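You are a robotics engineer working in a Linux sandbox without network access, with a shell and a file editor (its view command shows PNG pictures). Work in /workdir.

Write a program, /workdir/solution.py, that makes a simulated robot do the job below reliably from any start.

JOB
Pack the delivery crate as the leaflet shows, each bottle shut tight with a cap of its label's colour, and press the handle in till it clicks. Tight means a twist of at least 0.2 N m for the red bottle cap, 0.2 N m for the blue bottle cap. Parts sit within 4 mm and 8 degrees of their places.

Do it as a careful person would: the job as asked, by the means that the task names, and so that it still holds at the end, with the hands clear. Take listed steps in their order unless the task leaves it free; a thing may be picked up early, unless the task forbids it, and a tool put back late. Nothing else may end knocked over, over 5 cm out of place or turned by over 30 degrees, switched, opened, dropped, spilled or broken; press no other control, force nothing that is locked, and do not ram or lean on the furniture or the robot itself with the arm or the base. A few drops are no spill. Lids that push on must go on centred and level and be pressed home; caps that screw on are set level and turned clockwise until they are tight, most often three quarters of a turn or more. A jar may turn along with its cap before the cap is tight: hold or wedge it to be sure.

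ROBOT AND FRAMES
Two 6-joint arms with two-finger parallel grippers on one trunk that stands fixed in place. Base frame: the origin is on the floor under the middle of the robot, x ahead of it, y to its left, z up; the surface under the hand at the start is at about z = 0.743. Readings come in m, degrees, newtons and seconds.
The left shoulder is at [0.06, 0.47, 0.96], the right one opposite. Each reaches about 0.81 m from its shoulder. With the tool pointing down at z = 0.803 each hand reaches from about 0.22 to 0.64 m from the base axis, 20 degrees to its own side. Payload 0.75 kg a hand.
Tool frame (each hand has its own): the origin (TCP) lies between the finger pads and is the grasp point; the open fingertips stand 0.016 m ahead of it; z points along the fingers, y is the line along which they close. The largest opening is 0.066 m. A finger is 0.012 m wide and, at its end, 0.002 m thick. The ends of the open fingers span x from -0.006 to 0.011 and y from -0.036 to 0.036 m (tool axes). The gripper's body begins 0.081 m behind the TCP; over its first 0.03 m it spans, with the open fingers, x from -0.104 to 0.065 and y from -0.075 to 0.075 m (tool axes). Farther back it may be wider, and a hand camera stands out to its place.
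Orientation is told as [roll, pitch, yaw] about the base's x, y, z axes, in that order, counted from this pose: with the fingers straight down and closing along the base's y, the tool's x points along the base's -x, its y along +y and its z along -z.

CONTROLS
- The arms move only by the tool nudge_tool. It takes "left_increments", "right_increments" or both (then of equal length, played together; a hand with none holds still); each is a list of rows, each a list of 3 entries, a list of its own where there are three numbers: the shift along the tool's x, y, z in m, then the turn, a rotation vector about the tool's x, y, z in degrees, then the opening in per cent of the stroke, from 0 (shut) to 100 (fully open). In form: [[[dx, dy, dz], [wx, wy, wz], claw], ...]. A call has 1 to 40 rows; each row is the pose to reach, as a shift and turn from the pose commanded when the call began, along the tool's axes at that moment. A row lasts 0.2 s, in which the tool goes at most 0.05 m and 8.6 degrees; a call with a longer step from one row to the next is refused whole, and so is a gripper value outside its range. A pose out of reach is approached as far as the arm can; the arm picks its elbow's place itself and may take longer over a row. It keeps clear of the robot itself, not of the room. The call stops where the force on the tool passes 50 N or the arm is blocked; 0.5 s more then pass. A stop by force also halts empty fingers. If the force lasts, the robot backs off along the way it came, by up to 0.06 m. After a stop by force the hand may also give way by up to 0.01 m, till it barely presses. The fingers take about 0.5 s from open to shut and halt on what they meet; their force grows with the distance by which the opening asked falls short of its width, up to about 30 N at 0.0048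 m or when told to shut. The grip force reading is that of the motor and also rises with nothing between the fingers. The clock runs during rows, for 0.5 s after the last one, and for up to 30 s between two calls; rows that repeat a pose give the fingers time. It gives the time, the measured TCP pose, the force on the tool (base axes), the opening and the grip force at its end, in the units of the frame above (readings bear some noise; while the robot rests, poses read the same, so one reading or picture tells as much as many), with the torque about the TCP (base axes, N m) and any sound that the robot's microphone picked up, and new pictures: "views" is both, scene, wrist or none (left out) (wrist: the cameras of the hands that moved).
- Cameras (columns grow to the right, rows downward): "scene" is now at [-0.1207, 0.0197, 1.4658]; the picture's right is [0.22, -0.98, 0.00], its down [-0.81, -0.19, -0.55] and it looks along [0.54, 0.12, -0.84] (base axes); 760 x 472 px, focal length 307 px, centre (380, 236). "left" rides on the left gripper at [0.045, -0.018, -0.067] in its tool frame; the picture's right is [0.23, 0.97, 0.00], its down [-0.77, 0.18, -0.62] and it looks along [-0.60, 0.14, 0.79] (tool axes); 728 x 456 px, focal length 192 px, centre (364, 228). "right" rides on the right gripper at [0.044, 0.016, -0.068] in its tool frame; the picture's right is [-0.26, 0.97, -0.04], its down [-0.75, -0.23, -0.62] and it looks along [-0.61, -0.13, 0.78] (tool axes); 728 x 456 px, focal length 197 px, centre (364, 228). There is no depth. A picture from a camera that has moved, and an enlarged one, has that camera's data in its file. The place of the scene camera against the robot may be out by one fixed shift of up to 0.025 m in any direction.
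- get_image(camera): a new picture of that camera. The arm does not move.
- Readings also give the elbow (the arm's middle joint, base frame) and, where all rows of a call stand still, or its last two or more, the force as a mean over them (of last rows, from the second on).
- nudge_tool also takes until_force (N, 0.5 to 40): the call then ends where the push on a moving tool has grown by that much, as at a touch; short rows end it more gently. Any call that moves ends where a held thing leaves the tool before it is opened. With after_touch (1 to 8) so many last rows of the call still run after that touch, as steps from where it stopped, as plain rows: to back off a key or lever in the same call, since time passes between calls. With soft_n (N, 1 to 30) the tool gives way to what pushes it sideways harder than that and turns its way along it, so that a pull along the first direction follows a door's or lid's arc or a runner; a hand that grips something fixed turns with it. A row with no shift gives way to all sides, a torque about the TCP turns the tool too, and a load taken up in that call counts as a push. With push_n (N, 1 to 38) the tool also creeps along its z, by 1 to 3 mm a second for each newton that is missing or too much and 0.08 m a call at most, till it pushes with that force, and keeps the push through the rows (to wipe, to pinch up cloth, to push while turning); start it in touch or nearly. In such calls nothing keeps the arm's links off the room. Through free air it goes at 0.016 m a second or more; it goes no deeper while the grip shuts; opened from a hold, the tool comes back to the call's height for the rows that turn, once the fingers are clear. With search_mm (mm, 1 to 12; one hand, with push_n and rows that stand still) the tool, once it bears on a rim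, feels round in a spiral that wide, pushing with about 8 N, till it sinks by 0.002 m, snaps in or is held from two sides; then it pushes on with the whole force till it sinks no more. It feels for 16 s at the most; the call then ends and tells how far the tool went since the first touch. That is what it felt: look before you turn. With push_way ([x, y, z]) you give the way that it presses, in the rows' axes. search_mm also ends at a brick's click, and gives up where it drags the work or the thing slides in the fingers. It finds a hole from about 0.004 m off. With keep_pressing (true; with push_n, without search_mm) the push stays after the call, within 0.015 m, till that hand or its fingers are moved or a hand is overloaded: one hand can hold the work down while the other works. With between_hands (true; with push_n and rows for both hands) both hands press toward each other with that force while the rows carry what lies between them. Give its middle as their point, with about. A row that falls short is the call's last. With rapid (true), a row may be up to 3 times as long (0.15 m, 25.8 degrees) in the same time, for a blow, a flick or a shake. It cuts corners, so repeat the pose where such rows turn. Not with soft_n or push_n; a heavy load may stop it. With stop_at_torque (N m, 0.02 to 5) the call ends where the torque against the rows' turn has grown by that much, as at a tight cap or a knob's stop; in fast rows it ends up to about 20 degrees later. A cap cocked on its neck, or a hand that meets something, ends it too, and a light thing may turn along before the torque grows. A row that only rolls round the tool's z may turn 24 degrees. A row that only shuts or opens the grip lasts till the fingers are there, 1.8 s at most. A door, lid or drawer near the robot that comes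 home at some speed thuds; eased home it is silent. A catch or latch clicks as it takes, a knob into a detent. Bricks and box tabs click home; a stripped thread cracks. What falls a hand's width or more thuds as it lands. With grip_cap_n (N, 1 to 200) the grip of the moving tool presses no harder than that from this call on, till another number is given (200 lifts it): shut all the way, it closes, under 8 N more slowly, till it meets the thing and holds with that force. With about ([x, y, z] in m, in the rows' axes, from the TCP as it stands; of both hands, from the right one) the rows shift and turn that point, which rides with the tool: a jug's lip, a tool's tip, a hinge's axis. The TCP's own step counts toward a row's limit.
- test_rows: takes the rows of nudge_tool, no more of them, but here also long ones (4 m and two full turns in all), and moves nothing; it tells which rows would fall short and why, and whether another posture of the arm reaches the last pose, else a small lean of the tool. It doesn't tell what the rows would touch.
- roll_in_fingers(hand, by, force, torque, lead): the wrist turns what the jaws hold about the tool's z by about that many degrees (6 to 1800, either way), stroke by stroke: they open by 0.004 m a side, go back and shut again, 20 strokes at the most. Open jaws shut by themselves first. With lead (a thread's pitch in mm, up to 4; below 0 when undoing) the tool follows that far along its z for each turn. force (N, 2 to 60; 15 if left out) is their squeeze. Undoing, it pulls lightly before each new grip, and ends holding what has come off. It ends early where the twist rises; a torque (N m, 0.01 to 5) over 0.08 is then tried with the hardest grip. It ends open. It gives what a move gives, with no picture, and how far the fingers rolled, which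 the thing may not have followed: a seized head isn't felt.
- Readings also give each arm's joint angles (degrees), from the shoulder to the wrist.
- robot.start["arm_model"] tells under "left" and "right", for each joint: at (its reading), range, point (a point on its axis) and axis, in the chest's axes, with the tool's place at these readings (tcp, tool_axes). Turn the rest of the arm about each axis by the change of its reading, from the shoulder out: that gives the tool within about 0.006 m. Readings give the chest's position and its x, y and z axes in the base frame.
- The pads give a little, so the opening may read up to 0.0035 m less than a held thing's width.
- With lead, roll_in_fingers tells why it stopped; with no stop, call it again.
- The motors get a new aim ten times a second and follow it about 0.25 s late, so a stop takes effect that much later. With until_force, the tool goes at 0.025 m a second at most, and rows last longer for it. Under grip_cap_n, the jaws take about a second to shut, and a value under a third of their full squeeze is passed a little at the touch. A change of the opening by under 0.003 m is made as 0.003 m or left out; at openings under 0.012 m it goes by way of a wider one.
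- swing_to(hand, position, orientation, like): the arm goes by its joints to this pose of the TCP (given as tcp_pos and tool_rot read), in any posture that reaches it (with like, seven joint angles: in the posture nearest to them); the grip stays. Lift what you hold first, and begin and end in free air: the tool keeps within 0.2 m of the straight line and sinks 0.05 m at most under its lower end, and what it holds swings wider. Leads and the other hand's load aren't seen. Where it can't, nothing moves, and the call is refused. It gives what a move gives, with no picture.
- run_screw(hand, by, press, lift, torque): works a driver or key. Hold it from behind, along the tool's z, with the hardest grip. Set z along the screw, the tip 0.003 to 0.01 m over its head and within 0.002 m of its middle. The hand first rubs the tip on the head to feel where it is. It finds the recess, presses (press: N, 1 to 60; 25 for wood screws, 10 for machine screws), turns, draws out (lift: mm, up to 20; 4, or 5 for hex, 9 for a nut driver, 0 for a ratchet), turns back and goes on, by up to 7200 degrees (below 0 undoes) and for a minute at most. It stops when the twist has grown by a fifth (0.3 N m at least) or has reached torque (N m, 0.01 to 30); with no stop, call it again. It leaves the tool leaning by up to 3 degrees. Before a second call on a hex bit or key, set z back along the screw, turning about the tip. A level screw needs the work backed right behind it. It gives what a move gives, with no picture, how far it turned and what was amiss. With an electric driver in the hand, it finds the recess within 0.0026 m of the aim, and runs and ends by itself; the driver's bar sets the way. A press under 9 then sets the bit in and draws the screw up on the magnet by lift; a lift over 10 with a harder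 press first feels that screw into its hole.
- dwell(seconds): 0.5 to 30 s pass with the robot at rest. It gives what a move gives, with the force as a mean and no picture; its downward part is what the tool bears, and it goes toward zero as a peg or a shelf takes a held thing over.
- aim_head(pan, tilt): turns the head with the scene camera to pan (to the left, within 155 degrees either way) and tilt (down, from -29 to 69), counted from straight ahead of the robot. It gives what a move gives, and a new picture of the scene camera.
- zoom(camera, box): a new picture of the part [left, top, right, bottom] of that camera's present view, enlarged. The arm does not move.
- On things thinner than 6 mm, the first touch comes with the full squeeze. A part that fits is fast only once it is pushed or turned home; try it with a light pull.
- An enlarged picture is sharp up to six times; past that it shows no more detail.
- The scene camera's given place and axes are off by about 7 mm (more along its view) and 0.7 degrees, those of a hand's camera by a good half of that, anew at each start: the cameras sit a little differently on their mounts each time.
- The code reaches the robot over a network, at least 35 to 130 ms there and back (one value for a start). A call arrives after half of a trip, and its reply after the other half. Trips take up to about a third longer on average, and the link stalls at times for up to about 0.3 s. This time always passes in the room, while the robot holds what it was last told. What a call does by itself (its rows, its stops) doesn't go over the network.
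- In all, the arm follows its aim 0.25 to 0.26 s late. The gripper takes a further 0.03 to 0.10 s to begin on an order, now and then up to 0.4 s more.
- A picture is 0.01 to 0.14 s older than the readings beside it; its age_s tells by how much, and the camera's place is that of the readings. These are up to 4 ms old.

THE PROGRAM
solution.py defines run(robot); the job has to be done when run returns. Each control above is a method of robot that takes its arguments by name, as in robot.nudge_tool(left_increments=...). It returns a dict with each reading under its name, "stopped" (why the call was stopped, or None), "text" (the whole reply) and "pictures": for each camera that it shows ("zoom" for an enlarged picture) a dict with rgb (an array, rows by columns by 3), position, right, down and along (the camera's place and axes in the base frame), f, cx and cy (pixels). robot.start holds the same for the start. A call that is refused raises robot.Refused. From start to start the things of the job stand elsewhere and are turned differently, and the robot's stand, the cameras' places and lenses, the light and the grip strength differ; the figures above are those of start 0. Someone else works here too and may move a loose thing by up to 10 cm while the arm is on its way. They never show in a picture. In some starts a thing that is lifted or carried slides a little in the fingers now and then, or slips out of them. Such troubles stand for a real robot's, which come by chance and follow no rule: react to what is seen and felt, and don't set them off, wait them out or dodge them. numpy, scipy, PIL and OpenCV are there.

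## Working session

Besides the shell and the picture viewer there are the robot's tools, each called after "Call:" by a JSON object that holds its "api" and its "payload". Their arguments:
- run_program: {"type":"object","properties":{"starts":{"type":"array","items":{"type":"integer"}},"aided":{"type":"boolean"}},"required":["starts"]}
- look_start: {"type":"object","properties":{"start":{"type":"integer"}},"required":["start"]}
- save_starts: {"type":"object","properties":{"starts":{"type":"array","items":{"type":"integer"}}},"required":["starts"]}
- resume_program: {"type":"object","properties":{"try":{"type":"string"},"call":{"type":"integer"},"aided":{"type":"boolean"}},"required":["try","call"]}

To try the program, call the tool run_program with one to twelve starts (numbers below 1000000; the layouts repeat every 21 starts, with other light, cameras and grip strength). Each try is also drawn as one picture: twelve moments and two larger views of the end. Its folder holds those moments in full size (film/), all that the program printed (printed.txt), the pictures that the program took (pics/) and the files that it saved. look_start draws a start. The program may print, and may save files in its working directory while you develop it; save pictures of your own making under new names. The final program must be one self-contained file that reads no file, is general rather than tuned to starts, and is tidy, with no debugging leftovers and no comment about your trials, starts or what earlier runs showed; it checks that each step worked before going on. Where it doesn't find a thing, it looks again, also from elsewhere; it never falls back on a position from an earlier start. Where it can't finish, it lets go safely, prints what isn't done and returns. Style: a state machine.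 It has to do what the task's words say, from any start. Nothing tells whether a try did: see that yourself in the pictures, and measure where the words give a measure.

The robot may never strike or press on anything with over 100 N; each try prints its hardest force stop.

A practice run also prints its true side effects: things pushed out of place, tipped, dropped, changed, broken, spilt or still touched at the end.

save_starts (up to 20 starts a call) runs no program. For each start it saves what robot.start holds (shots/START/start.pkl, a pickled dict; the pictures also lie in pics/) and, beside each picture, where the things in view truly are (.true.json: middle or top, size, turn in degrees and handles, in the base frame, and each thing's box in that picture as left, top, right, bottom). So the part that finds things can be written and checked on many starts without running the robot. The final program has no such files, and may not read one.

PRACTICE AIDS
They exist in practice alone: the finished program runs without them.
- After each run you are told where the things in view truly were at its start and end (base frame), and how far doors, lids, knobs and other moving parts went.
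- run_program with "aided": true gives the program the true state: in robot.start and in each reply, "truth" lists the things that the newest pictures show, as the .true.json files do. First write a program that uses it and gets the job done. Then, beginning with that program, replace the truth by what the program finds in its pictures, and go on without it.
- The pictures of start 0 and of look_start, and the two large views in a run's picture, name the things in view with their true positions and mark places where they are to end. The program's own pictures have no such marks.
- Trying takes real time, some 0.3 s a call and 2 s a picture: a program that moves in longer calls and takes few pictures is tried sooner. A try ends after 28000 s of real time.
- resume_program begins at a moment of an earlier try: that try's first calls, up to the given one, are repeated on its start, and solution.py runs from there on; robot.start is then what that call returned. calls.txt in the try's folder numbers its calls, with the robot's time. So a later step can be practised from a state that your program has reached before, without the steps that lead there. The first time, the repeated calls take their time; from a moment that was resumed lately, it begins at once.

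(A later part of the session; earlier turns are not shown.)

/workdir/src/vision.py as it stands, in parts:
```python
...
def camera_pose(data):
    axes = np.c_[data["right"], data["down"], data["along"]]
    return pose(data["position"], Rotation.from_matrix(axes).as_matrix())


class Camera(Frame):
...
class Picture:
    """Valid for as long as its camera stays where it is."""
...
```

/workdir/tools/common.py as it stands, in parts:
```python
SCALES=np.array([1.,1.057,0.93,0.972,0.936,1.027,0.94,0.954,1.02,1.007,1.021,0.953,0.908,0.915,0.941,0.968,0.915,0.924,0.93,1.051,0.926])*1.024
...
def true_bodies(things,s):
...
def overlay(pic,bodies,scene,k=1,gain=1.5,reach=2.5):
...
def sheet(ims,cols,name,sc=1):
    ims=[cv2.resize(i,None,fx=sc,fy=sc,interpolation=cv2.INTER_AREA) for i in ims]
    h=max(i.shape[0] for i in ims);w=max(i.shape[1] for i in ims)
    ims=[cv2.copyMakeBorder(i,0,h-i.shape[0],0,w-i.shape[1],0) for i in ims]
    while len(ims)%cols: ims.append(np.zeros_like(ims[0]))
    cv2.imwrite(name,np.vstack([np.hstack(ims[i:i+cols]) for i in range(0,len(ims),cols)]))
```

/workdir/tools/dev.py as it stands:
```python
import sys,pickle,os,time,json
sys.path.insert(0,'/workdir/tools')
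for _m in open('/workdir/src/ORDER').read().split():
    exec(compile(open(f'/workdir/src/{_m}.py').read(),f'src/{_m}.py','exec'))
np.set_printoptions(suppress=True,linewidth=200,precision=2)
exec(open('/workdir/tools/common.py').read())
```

View /workdir/tmp/m10.png

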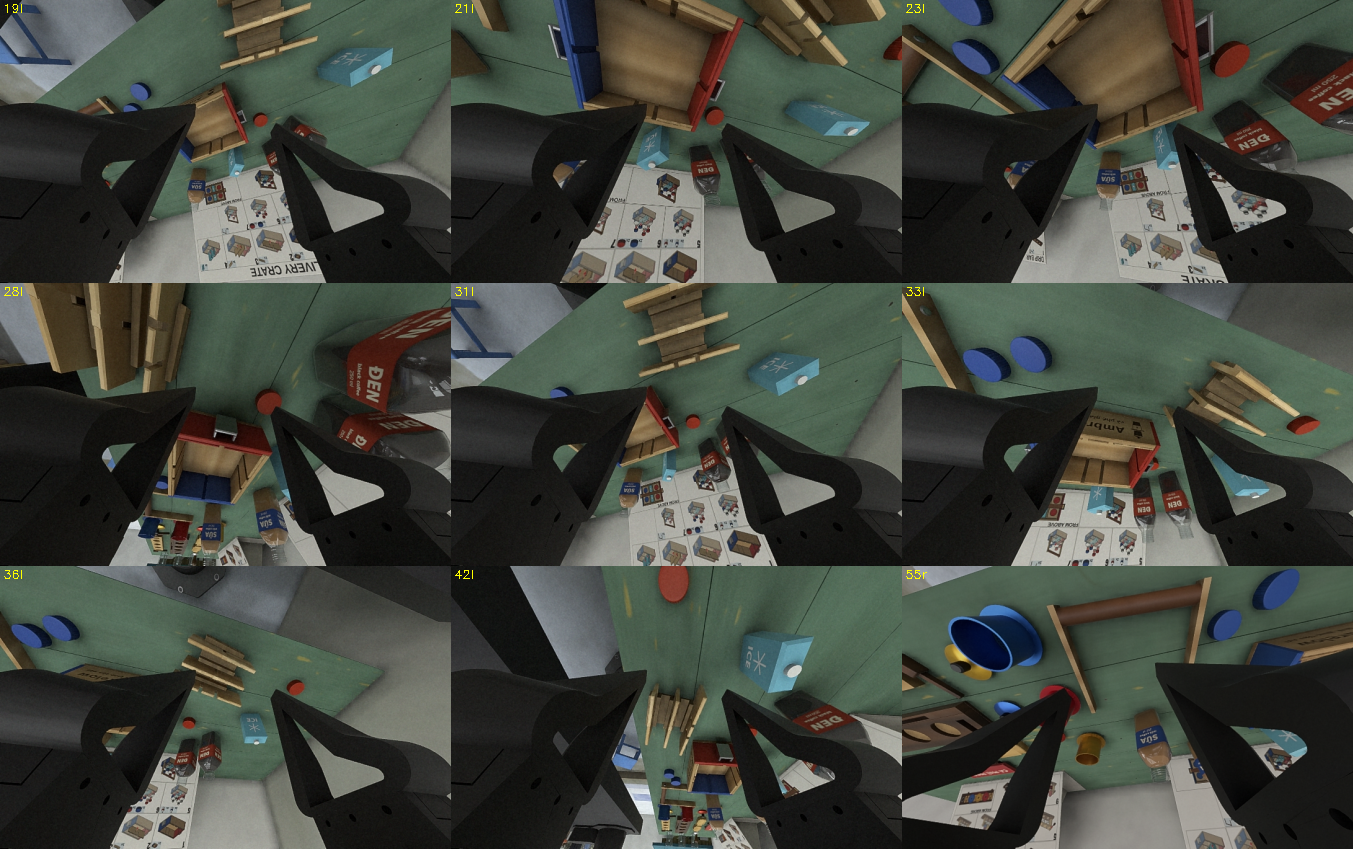

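View /workdir/tmp/layouts.png

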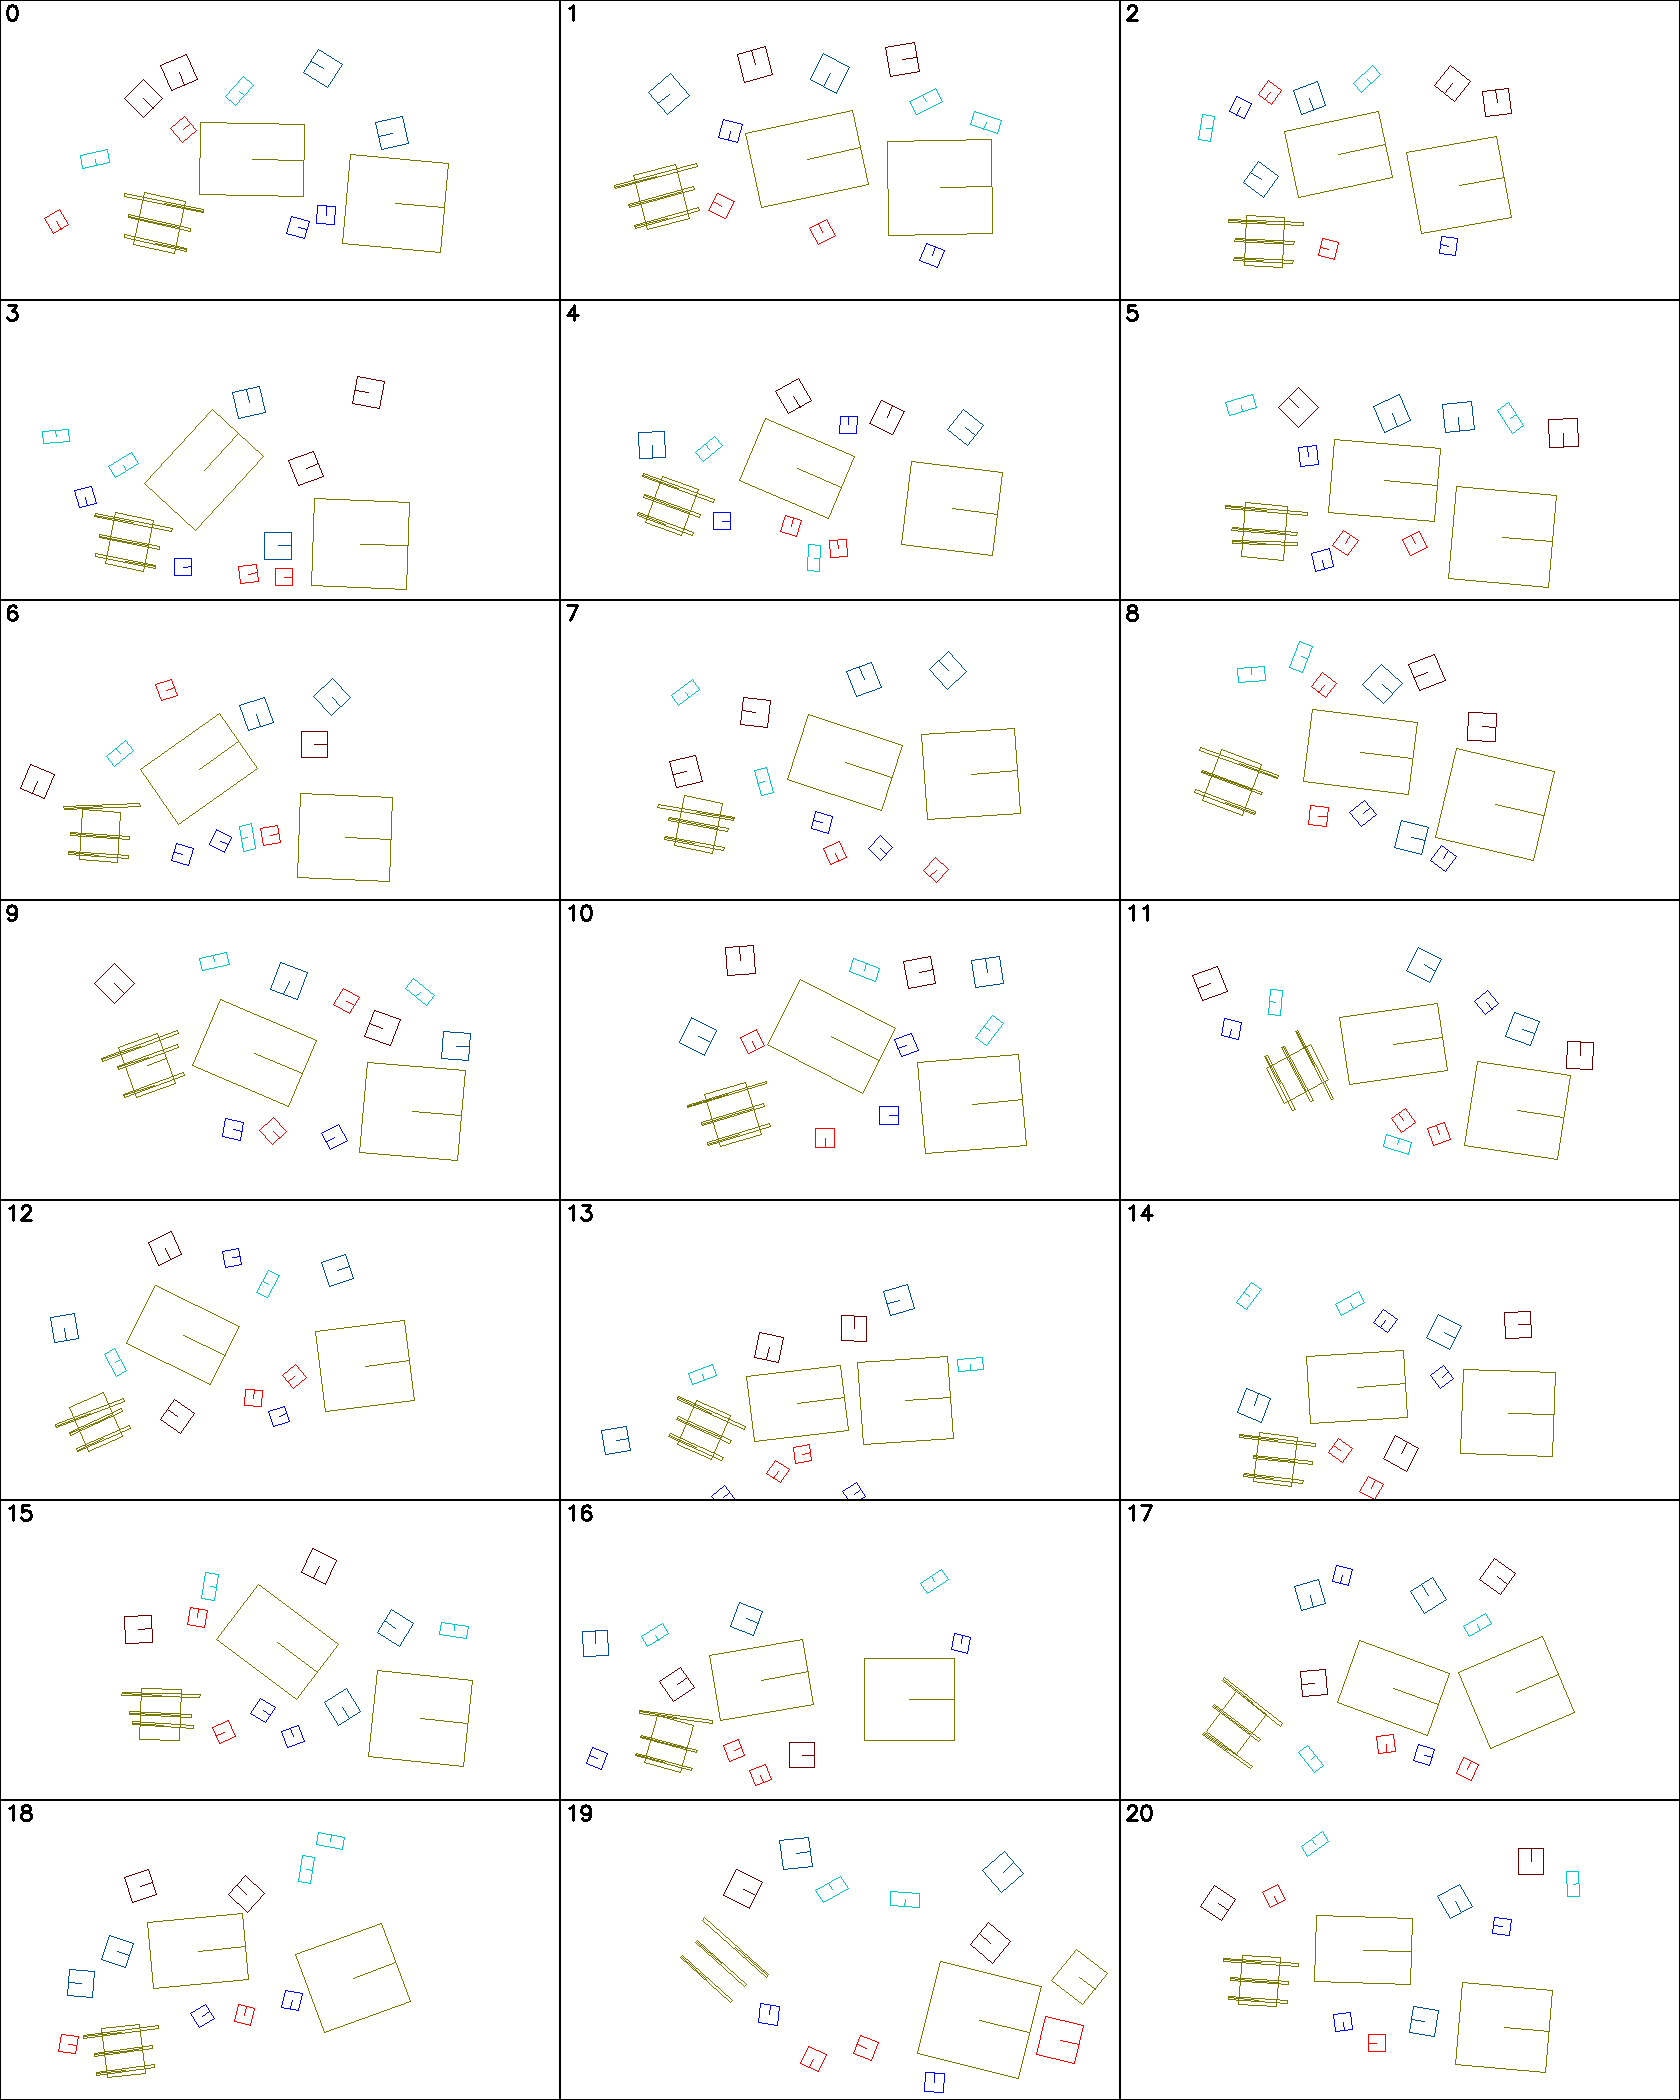

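```bash
cd /workdir && cat src/geom.py exp/base.py exp/e3.py > solution.py && cat > tools/t4.py <<'EOF'
from dev import *
ims=[]
for s in (2,5,10,1):
    L=pickle.load(open(f'runs/007_start{s}/log.pkl','rb')); st=L[0][2]; B=true_bodies(st['truth'],SCALES[s])
    d=L[3][2]['pictures']['scene']; cam=Camera('scene',d,camera_pose(d)); T0=cam.T
    print(s,cam.gains,len(B))
    tiles=[Picture(cam,L[i][2]['pictures']['zoom']) for i in (4,6,5,7)]
    o=[overlay(p,B,B) for p in tiles]
    ims.append(np.vstack([np.hstack(o[:2]),np.hstack(o[2:])]))
sheet(ims,2,'tmp/o3.png',0.6)
EOF
python3 tools/t4.py
```

```text
2 [0.91 1.   1.  ] 16
5 [0.86 1.   1.09] 16
10 [0.92 1.   0.96] 16
1 [0.94 1.   0.92] 16
```

View /workdir/tmp/o3.png

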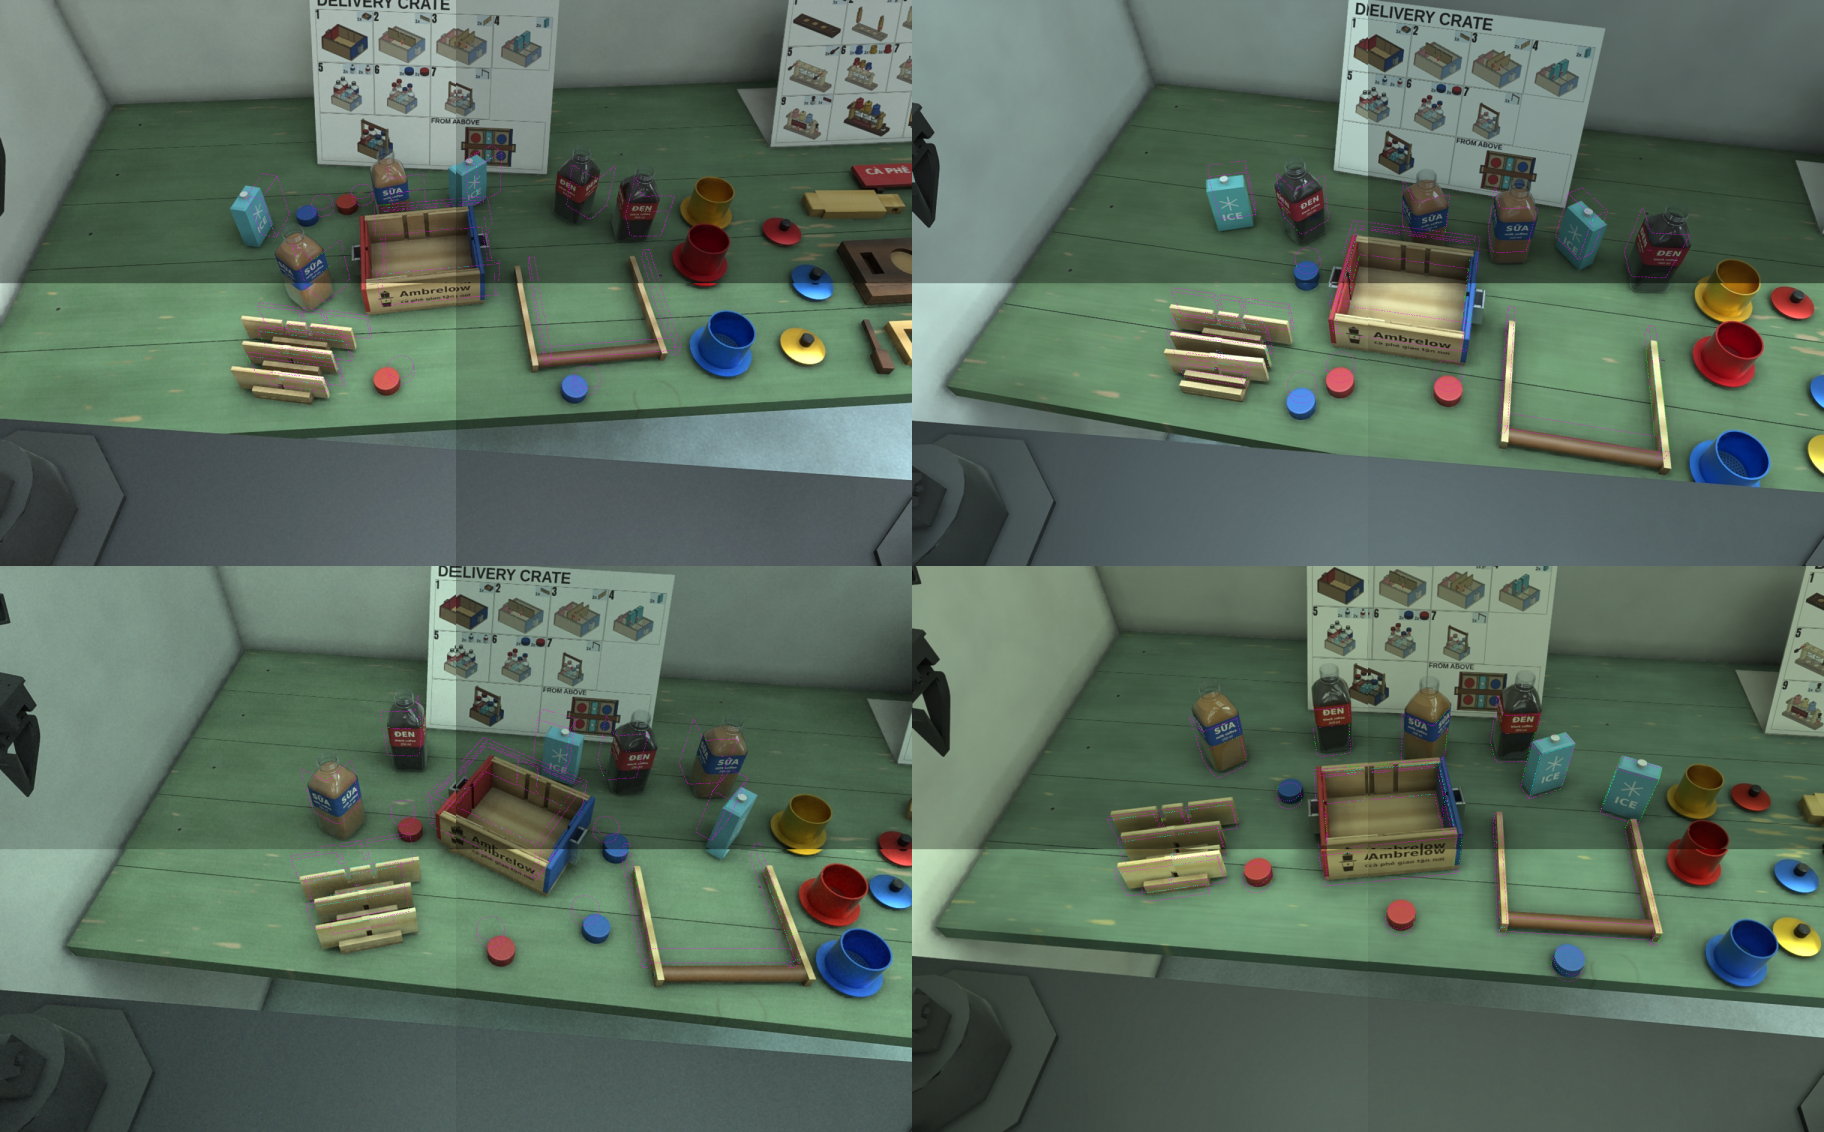

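Call:
{"api": "run_program", "payload": {"starts": [11,12,13,14,15,16,17,18,19,20], "aided": true}}

```text
start 11: the program ran to its end; ended at 85 s after 57 calls; force stops 0; side effects: none; picture: runs/008_start11/film.png
truly, at the start (base frame, m): long divider middle [0.47, 0.171, 0.765], turned 28.0 degrees; short divider middle [0.452, 0.205, 0.765], turned 28.0 degrees; ice pack middle [0.595, 0.249, 0.781], turned 85.0 degrees; short divider middle [0.434, 0.24, 0.765], turned 28.0 degrees; ice pack middle [0.311, 0.005, 0.781], turned -17.0 degrees; black coffee bottle middle [0.489, -0.36, 0.802], turned -3.0 degrees; black coffee bottle middle [0.633, 0.38, 0.802], turned 111.0 degrees; milk coffee bottle middle [0.67, -0.048, 0.802], turned -117.0 degrees; milk coffee bottle middle [0.542, -0.245, 0.802], turned -110.0 degrees; red bottle cap middle [0.359, -0.007, 0.743], turned 35.0 degrees; red bottle cap middle [0.332, -0.078, 0.743], turned 19.0 degrees; blue bottle cap middle [0.542, 0.337, 0.743], turned 168.0 degrees; blue bottle cap middle [0.595, -0.173, 0.743], turned -141.0 degrees; carrying handle middle [0.379, -0.235, 0.744], turned -99.0 degrees; delivery crate middle [0.512, 0.013, 0.767], turned -82.0 degrees; slotted stand middle [0.452, 0.205, 0.744], turned -152.0 degrees
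truly, at the end (base frame, m): long divider middle [0.47, 0.171, 0.765], turned 28.0 degrees; short divider middle [0.452, 0.205, 0.765], turned 28.0 degrees; ice pack middle [0.595, 0.249, 0.781], turned 85.0 degrees; short divider middle [0.434, 0.24, 0.765], turned 28.0 degrees; ice pack middle [0.311, 0.005, 0.781], turned -17.0 degrees; black coffee bottle middle [0.489, -0.36, 0.802], turned -3.0 degrees; black coffee bottle middle [0.633, 0.38, 0.802], turned 111.0 degrees; milk coffee bottle middle [0.67, -0.048, 0.802], turned -117.0 degrees; milk coffee bottle middle [0.542, -0.245, 0.802], turned -110.0 degrees; red bottle cap middle [0.359, -0.007, 0.743], turned 35.0 degrees; red bottle cap middle [0.332, -0.078, 0.743], turned 19.0 degrees; blue bottle cap middle [0.542, 0.337, 0.743], turned 168.0 degrees; blue bottle cap middle [0.595, -0.173, 0.743], turned -141.0 degrees; carrying handle middle [0.379, -0.235, 0.744], turned -99.0 degrees; blue drip filter middle [0.285, -0.408, 0.767], turned -128.0 degrees; gold filter lid middle [0.297, -0.553, 0.749], turned -83.0 degrees
real 50.863457679748535

start 12: the program ran to its end; ended at 84 s after 57 calls; force stops 0; side effects: none; picture: runs/008_start12/film.png
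truly, at the start (base frame, m): long divider middle [0.374, 0.38, 0.776], turned 111.0 degrees; short divider middle [0.356, 0.368, 0.776], turned 114.0 degrees; ice pack middle [0.632, 0.024, 0.791], turned 63.0 degrees; short divider middle [0.323, 0.353, 0.776], turned 114.0 degrees; ice pack middle [0.475, 0.329, 0.791], turned -61.0 degrees; black coffee bottle middle [0.703, 0.23, 0.811], turned -156.0 degrees; black coffee bottle middle [0.367, 0.205, 0.811], turned 56.0 degrees; milk coffee bottle middle [0.544, 0.431, 0.811], turned -170.0 degrees; milk coffee bottle middle [0.659, -0.115, 0.811], turned -73.0 degrees; red bottle cap middle [0.447, -0.029, 0.755], turned 130.0 degrees; red bottle cap middle [0.404, 0.053, 0.755], turned -4.0 degrees; blue bottle cap middle [0.684, 0.096, 0.755], turned -81.0 degrees; blue bottle cap middle [0.367, 0.002, 0.755], turned -71.0 degrees; carrying handle middle [0.468, -0.17, 0.756], turned -83.0 degrees; delivery crate middle [0.53, 0.194, 0.778], turned -116.0 degrees; slotted stand middle [0.356, 0.368, 0.756], turned -66.0 degrees
truly, at the end (base frame, m): long divider middle [0.374, 0.38, 0.776], turned 111.0 degrees; short divider middle [0.356, 0.368, 0.776], turned 114.0 degrees; ice pack middle [0.632, 0.024, 0.791], turned 63.0 degrees; short divider middle [0.323, 0.353, 0.776], turned 114.0 degrees; ice pack middle [0.475, 0.329, 0.791], turned -61.0 degrees; black coffee bottle middle [0.703, 0.23, 0.811], turned -156.0 degrees; black coffee bottle middle [0.367, 0.205, 0.811], turned 56.0 degrees; milk coffee bottle middle [0.544, 0.431, 0.811], turned -170.0 degrees; milk coffee bottle middle [0.659, -0.115, 0.811], turned -73.0 degrees; red bottle cap middle [0.447, -0.029, 0.755], turned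 130.0 degrees; red bottle cap middle [0.404, 0.053, 0.755], turned -4.0 degrees; blue bottle cap middle [0.684, 0.096, 0.755], turned -81.0 degrees; blue bottle cap middle [0.367, 0.002, 0.755], turned -71.0 degrees; carrying handle middle [0.468, -0.17, 0.756], turned -83.0 degrees; slotted stand middle [0.356, 0.368, 0.756], turned -66.0 degrees; gold filter lid middle [0.455, -0.417, 0.761], turned -114.0 degrees
real 50.74634265899658

start 13: the program ran to its end; ended at 89 s after 57 calls; force stops 0; side effects: none; picture: runs/008_start13/film.png
truly, at the start (base frame, m): long divider middle [0.374, 0.257, 0.763], turned 66.0 degrees; short divider middle [0.34, 0.272, 0.763], turned 66.0 degrees; ice pack middle [0.471, -0.261, 0.779], turned -177.0 degrees; short divider middle [0.306, 0.288, 0.763], turned 66.0 degrees; ice pack middle [0.451, 0.275, 0.779], turned -159.0 degrees; black coffee bottle middle [0.543, -0.028, 0.798], turned -1.0 degrees; black coffee bottle middle [0.505, 0.142, 0.798], turned 169.0 degrees; milk coffee bottle middle [0.319, 0.448, 0.798], turned -81.0 degrees; milk coffee bottle middle [0.6, -0.118, 0.798], turned 107.0 degrees; red bottle cap middle [0.257, 0.124, 0.742], turned 147.0 degrees; red bottle cap middle [0.292, 0.075, 0.742], turned -81.0 degrees; blue bottle cap middle [0.205, 0.234, 0.742], turned -52.0 degrees; blue bottle cap middle [0.212, -0.028, 0.742], turned -57.0 degrees; carrying handle middle [0.399, -0.131, 0.743], turned -86.0 degrees; slotted stand middle [0.34, 0.272, 0.743], turned -114.0 degrees; delivery crate middle [0.393, 0.085, 0.765], turned -83.0 degrees
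truly, at the end (base frame, m): long divider middle [0.374, 0.257, 0.763], turned 66.0 degrees; short divider middle [0.34, 0.272, 0.763], turned 66.0 degrees; ice pack middle [0.471, -0.261, 0.779], turned -177.0 degrees; short divider middle [0.306, 0.288, 0.763], turned 66.0 degrees; ice pack middle [0.451, 0.275, 0.779], turned -159.0 degrees; black coffee bottle middle [0.543, -0.028, 0.798], turned -1.0 degrees; black coffee bottle middle [0.505, 0.142, 0.798], turned 169.0 degrees; milk coffee bottle middle [0.319, 0.448, 0.798], turned -81.0 degrees; milk coffee bottle middle [0.6, -0.118, 0.798], turned 107.0 degrees; red bottle cap middle [0.257, 0.124, 0.742], turned 147.0 degrees; red bottle cap middle [0.292, 0.075, 0.742], turned -81.0 degrees; blue bottle cap middle [0.212, -0.028, 0.742], turned -57.0 degrees; carrying handle middle [0.399, -0.131, 0.743], turned -86.0 degrees; blue drip filter middle [0.264, -0.379, 0.763], turned -116.0 degrees; gold filter lid middle [0.32, -0.476, 0.748], turned -60.0 degrees; locking peg middle [0.323, -0.561, 0.743], turned -83.0 degrees
real 52.431819677352905

start 14: the program ran to its end; ended at 89 s after 57 calls; force stops 0; side effects: none; picture: runs/008_start14/film.png
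truly, at the start (base frame, m): long divider middle [0.319, 0.245, 0.77], turned 83.0 degrees; short divider middle [0.28, 0.234, 0.77], turned 84.0 degrees; ice pack middle [0.593, 0.1, 0.786], turned -151.0 degrees; short divider middle [0.243, 0.253, 0.77], turned 83.0 degrees; ice pack middle [0.608, 0.302, 0.786], turned 53.0 degrees; black coffee bottle middle [0.293, -0.002, 0.806], turned -28.0 degrees; black coffee bottle middle [0.55, -0.236, 0.806], turned -89.0 degrees; milk coffee bottle middle [0.536, -0.088, 0.806], turned -119.0 degrees; milk coffee bottle middle [0.389, 0.292, 0.806], turned -22.0 degrees; red bottle cap middle [0.299, 0.119, 0.748], turned 54.0 degrees; red bottle cap middle [0.224, 0.057, 0.748], turned -29.0 degrees; blue bottle cap middle [0.446, -0.084, 0.748], turned -51.0 degrees; blue bottle cap middle [0.558, 0.029, 0.748], turned 144.0 degrees; carrying handle middle [0.374, -0.216, 0.75], turned -92.0 degrees; slotted stand middle [0.281, 0.249, 0.75], turned -97.0 degrees; delivery crate middle [0.426, 0.086, 0.772], turned -86.0 degrees
truly, at the end (base frame, m): long divider middle [0.319, 0.245, 0.77], turned 83.0 degrees; short divider middle [0.28, 0.234, 0.77], turned 84.0 degrees; ice pack middle [0.593, 0.1, 0.786], turned -151.0 degrees; short divider middle [0.243, 0.253, 0.77], turned 83.0 degrees; ice pack middle [0.608, 0.302, 0.786], turned 53.0 degrees; black coffee bottle middle [0.293, -0.002, 0.806], turned -28.0 degrees; black coffee bottle middle [0.55, -0.236, 0.806], turned -89.0 degrees; milk coffee bottle middle [0.536, -0.088, 0.806], turned -119.0 degrees; milk coffee bottle middle [0.389, 0.292, 0.806], turned -22.0 degrees; red bottle cap middle [0.299, 0.119, 0.748], turned 54.0 degrees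; red bottle cap middle [0.224, 0.057, 0.748], turned -29.0 degrees; blue bottle cap middle [0.446, -0.084, 0.748], turned -51.0 degrees; blue bottle cap middle [0.558, 0.029, 0.748], turned 144.0 degrees; carrying handle middle [0.374, -0.216, 0.75], turned -92.0 degrees; blue drip filter middle [0.267, -0.392, 0.77], turned -127.0 degrees; gold filter lid middle [0.308, -0.494, 0.754], turned -76.0 degrees
real 50.988975048065186

start 15: the program ran to its end; ended at 80 s after 57 calls; force stops 0; side effects: none; picture: runs/008_start15/film.png
truly, at the start (base frame, m): long divider middle [0.41, 0.238, 0.761], turned 88.0 degrees; short divider middle [0.371, 0.239, 0.761], turned 88.0 degrees; ice pack middle [0.539, -0.348, 0.778], turned -9.0 degrees; short divider middle [0.35, 0.234, 0.761], turned 87.0 degrees; ice pack middle [0.627, 0.14, 0.778], turned -99.0 degrees; black coffee bottle middle [0.667, -0.078, 0.799], turned 154.0 degrees; black coffee bottle middle [0.541, 0.283, 0.799], turned -87.0 degrees; milk coffee bottle middle [0.544, -0.231, 0.799], turned 58.0 degrees; milk coffee bottle middle [0.386, -0.125, 0.799], turned -148.0 degrees; red bottle cap middle [0.565, 0.165, 0.739], turned -8.0 degrees; red bottle cap middle [0.336, 0.112, 0.739], turned 114.0 degrees; blue bottle cap middle [0.379, 0.034, 0.739], turned -123.0 degrees; blue bottle cap middle [0.327, -0.026, 0.739], turned 20.0 degrees; carrying handle middle [0.363, -0.281, 0.74], turned -96.0 degrees; delivery crate middle [0.516, 0.005, 0.763], turned -127.0 degrees; slotted stand middle [0.371, 0.239, 0.74], turned -92.0 degrees
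truly, at the end (base frame, m): long divider middle [0.41, 0.238, 0.761], turned 88.0 degrees; short divider middle [0.371, 0.239, 0.761], turned 88.0 degrees; ice pack middle [0.539, -0.348, 0.778], turned -9.0 degrees; short divider middle [0.35, 0.234, 0.761], turned 87.0 degrees; ice pack middle [0.627, 0.14, 0.778], turned -99.0 degrees; black coffee bottle middle [0.667, -0.078, 0.799], turned 154.0 degrees; black coffee bottle middle [0.541, 0.283, 0.799], turned -87.0 degrees; milk coffee bottle middle [0.544, -0.231, 0.799], turned 58.0 degrees; milk coffee bottle middle [0.386, -0.125, 0.799], turned -148.0 degrees; red bottle cap middle [0.565, 0.165, 0.739], turned -8.0 degrees; red bottle cap middle [0.336, 0.112, 0.739], turned 114.0 degrees; blue bottle cap middle [0.379, 0.034, 0.739], turned -123.0 degrees; blue bottle cap middle [0.327, -0.026, 0.739], turned 20.0 degrees; carrying handle middle [0.363, -0.281, 0.74], turned -96.0 degrees; blue drip filter middle [0.31, -0.445, 0.762], turned -96.0 degrees; gold filter lid middle [0.364, -0.539, 0.745], turned -112.0 degrees
real 49.02163100242615

start 16: the program ran to its end; ended at 83 s after 57 calls; force stops 0; side effects: none; picture: runs/008_start16/film.png
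truly, at the start (base frame, m): long divider middle [0.366, 0.328, 0.759], turned 82.0 degrees; short divider middle [0.312, 0.342, 0.765], turned 75.0 degrees; ice pack middle [0.53, 0.37, 0.781], turned -148.0 degrees; short divider middle [0.276, 0.352, 0.765], turned 75.0 degrees; ice pack middle [0.637, -0.189, 0.781], turned 33.0 degrees; black coffee bottle middle [0.431, 0.326, 0.8], turned -56.0 degrees; black coffee bottle middle [0.29, 0.076, 0.8], turned -90.0 degrees; milk coffee bottle middle [0.513, 0.489, 0.8], turned 2.0 degrees; milk coffee bottle middle [0.562, 0.187, 0.8], turned -110.0 degrees; red bottle cap middle [0.299, 0.212, 0.744], turned -68.0 degrees; red bottle cap middle [0.25, 0.159, 0.744], turned -160.0 degrees; blue bottle cap middle [0.283, 0.486, 0.744], turned 68.0 degrees; blue bottle cap middle [0.513, -0.242, 0.744], turned -13.0 degrees; carrying handle middle [0.401, -0.139, 0.745], turned -90.0 degrees; slotted stand middle [0.312, 0.342, 0.745], turned -105.0 degrees; delivery crate middle [0.44, 0.157, 0.767], turned -80.0 degrees
truly, at the end (base frame, m): long divider middle [0.366, 0.328, 0.759], turned 82.0 degrees; short divider middle [0.312, 0.342, 0.765], turned 75.0 degrees; ice pack middle [0.53, 0.37, 0.781], turned -148.0 degrees; short divider middle [0.276, 0.352, 0.765], turned 75.0 degrees; ice pack middle [0.637, -0.189, 0.781], turned 33.0 degrees; black coffee bottle middle [0.431, 0.326, 0.8], turned -56.0 degrees; black coffee bottle middle [0.29, 0.076, 0.8], turned -90.0 degrees; milk coffee bottle middle [0.513, 0.489, 0.8], turned 2.0 degrees; milk coffee bottle middle [0.562, 0.187, 0.8], turned -110.0 degrees; red bottle cap middle [0.299, 0.212, 0.744], turned -68.0 degrees; red bottle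 cap middle [0.25, 0.159, 0.744], turned -160.0 degrees; blue bottle cap middle [0.283, 0.486, 0.744], turned 68.0 degrees; blue bottle cap middle [0.513, -0.242, 0.744], turned -13.0 degrees; carrying handle middle [0.401, -0.139, 0.745], turned -90.0 degrees; locking peg middle [0.371, -0.552, 0.744], turned -79.0 degrees; gold filter lid middle [0.391, -0.411, 0.75], turned -59.0 degrees
real 50.767090797424316

start 17: the program ran to its end; ended at 83 s after 57 calls; force stops 0; side effects: none; picture: runs/008_start17/film.png
truly, at the start (base frame, m): long divider middle [0.396, 0.295, 0.762], turned 52.0 degrees; short divider middle [0.354, 0.327, 0.767], turned 53.0 degrees; ice pack middle [0.282, 0.178, 0.783], turned -52.0 degrees; short divider middle [0.299, 0.345, 0.762], turned 55.0 degrees; ice pack middle [0.55, -0.155, 0.783], turned -149.0 degrees; black coffee bottle middle [0.434, 0.172, 0.803], turned 95.0 degrees; black coffee bottle middle [0.647, -0.195, 0.803], turned -127.0 degrees; milk coffee bottle middle [0.609, -0.057, 0.803], turned 32.0 degrees; milk coffee bottle middle [0.61, 0.18, 0.803], turned -164.0 degrees; red bottle cap middle [0.262, -0.135, 0.746], turned -25.0 degrees; red bottle cap middle [0.312, 0.028, 0.746], turned -175.0 degrees; blue bottle cap middle [0.649, 0.115, 0.746], turned 167.0 degrees; blue bottle cap middle [0.29, -0.048, 0.746], turned -107.0 degrees; carrying handle middle [0.415, -0.233, 0.748], turned -67.0 degrees; delivery crate middle [0.424, 0.013, 0.769], turned -110.0 degrees; slotted stand middle [0.354, 0.327, 0.748], turned -127.0 degrees
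truly, at the end (base frame, m): long divider middle [0.396, 0.295, 0.762], turned 52.0 degrees; short divider middle [0.354, 0.327, 0.767], turned 53.0 degrees; ice pack middle [0.282, 0.178, 0.783], turned -52.0 degrees; short divider middle [0.299, 0.345, 0.762], turned 55.0 degrees; ice pack middle [0.55, -0.155, 0.783], turned -149.0 degrees; black coffee bottle middle [0.434, 0.172, 0.803], turned 95.0 degrees; black coffee bottle middle [0.647, -0.195, 0.803], turned -127.0 degrees; milk coffee bottle middle [0.609, -0.057, 0.803], turned 32.0 degrees; milk coffee bottle middle [0.61, 0.18, 0.803], turned -164.0 degrees; red bottle cap middle [0.262, -0.135, 0.746], turned -25.0 degrees; red bottle cap middle [0.312, 0.028, 0.746], turned -175.0 degrees; blue bottle cap middle [0.649, 0.115, 0.746], turned 167.0 degrees; blue bottle cap middle [0.29, -0.048, 0.746], turned -107.0 degrees; carrying handle middle [0.415, -0.233, 0.748], turned -67.0 degrees; blue drip filter middle [0.279, -0.424, 0.769], turned -117.0 degrees; gold filter lid middle [0.35, -0.494, 0.753], turned -45.0 degrees
real 50.34540557861328

start 18: the program ran to its end; ended at 83 s after 57 calls; force stops 0; side effects: none; picture: runs/008_start18/film.png
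truly, at the start (base frame, m): long divider middle [0.336, 0.318, 0.762], turned 97.0 degrees; short divider middle [0.298, 0.313, 0.762], turned 97.0 degrees; ice pack middle [0.718, -0.101, 0.778], turned -10.0 degrees; short divider middle [0.26, 0.309, 0.762], turned 97.0 degrees; ice pack middle [0.661, -0.053, 0.778], turned -99.0 degrees; black coffee bottle middle [0.628, 0.279, 0.798], turned -72.0 degrees; black coffee bottle middle [0.612, 0.067, 0.798], turned 47.0 degrees; milk coffee bottle middle [0.433, 0.398, 0.798], turned 85.0 degrees; milk coffee bottle middle [0.497, 0.325, 0.798], turned -107.0 degrees; red bottle cap middle [0.37, 0.071, 0.741], turned -13.0 degrees; red bottle cap middle [0.312, 0.423, 0.741], turned -99.0 degrees; blue bottle cap middle [0.368, 0.155, 0.741], turned -59.0 degrees; blue bottle cap middle [0.399, -0.024, 0.741], turned 168.0 degrees; carrying handle middle [0.444, -0.146, 0.742], turned -70.0 degrees; slotted stand middle [0.298, 0.313, 0.742], turned -83.0 degrees; delivery crate middle [0.498, 0.164, 0.764], turned -85.0 degrees
truly, at the end (base frame, m): long divider middle [0.336, 0.318, 0.762], turned 97.0 degrees; short divider middle [0.298, 0.313, 0.762], turned 97.0 degrees; ice pack middle [0.718, -0.101, 0.778], turned -10.0 degrees; short divider middle [0.26, 0.309, 0.762], turned 97.0 degrees; ice pack middle [0.661, -0.053, 0.778], turned -99.0 degrees; black coffee bottle middle [0.628, 0.279, 0.798], turned -72.0 degrees; black coffee bottle middle [0.612, 0.067, 0.798], turned 47.0 degrees; milk coffee bottle middle [0.433, 0.398, 0.798], turned 85.0 degrees; milk coffee bottle middle [0.497, 0.325, 0.798], turned -107.0 degrees; red bottle cap middle [0.37, 0.071, 0.741], turned -13.0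 degrees; red bottle cap middle [0.312, 0.423, 0.741], turned -99.0 degrees; blue bottle cap middle [0.368, 0.155, 0.741], turned -59.0 degrees; blue bottle cap middle [0.399, -0.024, 0.741], turned 168.0 degrees; carrying handle middle [0.444, -0.146, 0.742], turned -70.0 degrees; gold filter lid middle [0.442, -0.424, 0.747], turned -117.0 degrees; blue drip filter middle [0.407, -0.324, 0.764], turned -84.0 degrees
real 51.79876351356506

start 19: the program ran to its end; ended at 84 s after 57 calls; force stops 0; side effects: none; picture: runs/008_start19/film.png
truly, at the start (base frame, m): long divider middle [0.505, 0.209, 0.773], turned -132.0 degrees; short divider middle [0.473, 0.238, 0.773], turned 48.0 degrees; ice pack middle [0.621, 0.016, 0.792], turned 31.0 degrees; short divider middle [0.442, 0.267, 0.773], turned 48.0 degrees; ice pack middle [0.601, -0.13, 0.792], turned 178.0 degrees; black coffee bottle middle [0.622, 0.194, 0.814], turned -117.0 degrees; black coffee bottle middle [0.514, -0.301, 0.814], turned 50.0 degrees; milk coffee bottle middle [0.656, -0.326, 0.814], turned -49.0 degrees; milk coffee bottle middle [0.693, 0.088, 0.814], turned -83.0 degrees; red bottle cap middle [0.304, -0.052, 0.749], turned 68.0 degrees; red bottle cap middle [0.282, 0.053, 0.749], turned 155.0 degrees; blue bottle cap middle [0.371, 0.142, 0.749], turned -7.0 degrees; blue bottle cap middle [0.235, -0.189, 0.749], turned -3.0 degrees; carrying handle middle [0.36, -0.279, 0.751], turned -104.0 degrees; gold drip filter middle [0.446, -0.479, 0.77], turned -128.0 degrees; red drip filter middle [0.32, -0.44, 0.77], turned -103.0 degrees
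truly, at the end (base frame, m): long divider middle [0.505, 0.209, 0.773], turned -132.0 degrees; short divider middle [0.473, 0.238, 0.773], turned 48.0 degrees; ice pack middle [0.621, 0.016, 0.792], turned 31.0 degrees; short divider middle [0.442, 0.267, 0.773], turned 48.0 degrees; ice pack middle [0.601, -0.13, 0.792], turned 178.0 degrees; black coffee bottle middle [0.622, 0.194, 0.814], turned -117.0 degrees; black coffee bottle middle [0.514, -0.301, 0.814], turned 50.0 degrees; milk coffee bottle middle [0.656, -0.326, 0.814], turned -49.0 degrees; milk coffee bottle middle [0.693, 0.088, 0.814], turned -83.0 degrees; red bottle cap middle [0.304, -0.052, 0.749], turned 68.0 degrees; red bottle cap middle [0.282, 0.053, 0.749], turned 155.0 degrees; blue bottle cap middle [0.371, 0.142, 0.749], turned -7.0 degrees; blue bottle cap middle [0.235, -0.189, 0.749], turned -3.0 degrees; carrying handle middle [0.36, -0.279, 0.751], turned -104.0 degrees; red drip filter middle [0.32, -0.44, 0.77], turned -103.0 degrees; blue drip filter middle [0.218, -0.416, 0.77], turned -103.0 degrees
real 51.54470610618591

start 20: the program ran to its end; ended at 80 s after 57 calls; force stops 0; side effects: none; picture: runs/008_start20/film.png
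truly, at the start (base frame, m): long divider middle [0.475, 0.278, 0.762], turned 86.0 degrees; short divider middle [0.438, 0.281, 0.762], turned 86.0 degrees; ice pack middle [0.632, -0.346, 0.778], turned -88.0 degrees; short divider middle [0.4, 0.284, 0.762], turned 86.0 degrees; ice pack middle [0.712, 0.17, 0.778], turned 34.0 degrees; black coffee bottle middle [0.594, 0.364, 0.798], turned -125.0 degrees; black coffee bottle middle [0.677, -0.262, 0.798], turned -1.0 degrees; milk coffee bottle middle [0.357, -0.048, 0.798], turned 81.0 degrees; milk coffee bottle middle [0.597, -0.11, 0.798], turned -151.0 degrees; red bottle cap middle [0.314, 0.047, 0.741], turned 90.0 degrees; red bottle cap middle [0.608, 0.252, 0.741], turned -152.0 degrees; blue bottle cap middle [0.547, -0.204, 0.741], turned 83.0 degrees; blue bottle cap middle [0.356, 0.114, 0.741], turned -172.0 degrees; carrying handle middle [0.345, -0.208, 0.742], turned -95.0 degrees; slotted stand middle [0.438, 0.281, 0.742], turned -94.0 degrees; delivery crate middle [0.5, 0.073, 0.764], turned -92.0 degrees
truly, at the end (base frame, m): long divider middle [0.475, 0.278, 0.762], turned 86.0 degrees; short divider middle [0.438, 0.281, 0.762], turned 86.0 degrees; ice pack middle [0.632, -0.346, 0.778], turned -88.0 degrees; short divider middle [0.4, 0.284, 0.762], turned 86.0 degrees; ice pack middle [0.712, 0.17, 0.778], turned 34.0 degrees; black coffee bottle middle [0.594, 0.364, 0.798], turned -125.0 degrees; black coffee bottle middle [0.677, -0.262, 0.798], turned -1.0 degrees; milk coffee bottle middle [0.357, -0.048, 0.798], turned 81.0 degrees; milk coffee bottle middle [0.597, -0.11, 0.798], turned -151.0 degrees; red bottle cap middle [0.314, 0.047, 0.741], turned 90.0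 degrees; red bottle cap middle [0.608, 0.252, 0.741], turned -152.0 degrees; blue bottle cap middle [0.547, -0.204, 0.741], turned 83.0 degrees; blue bottle cap middle [0.356, 0.114, 0.741], turned -172.0 degrees; carrying handle middle [0.345, -0.208, 0.742], turned -95.0 degrees; gold filter lid middle [0.232, -0.463, 0.747], turned -66.0 degrees; blue drip filter middle [0.275, -0.366, 0.76], turned -100.0 degrees
real 49.799911975860596
```

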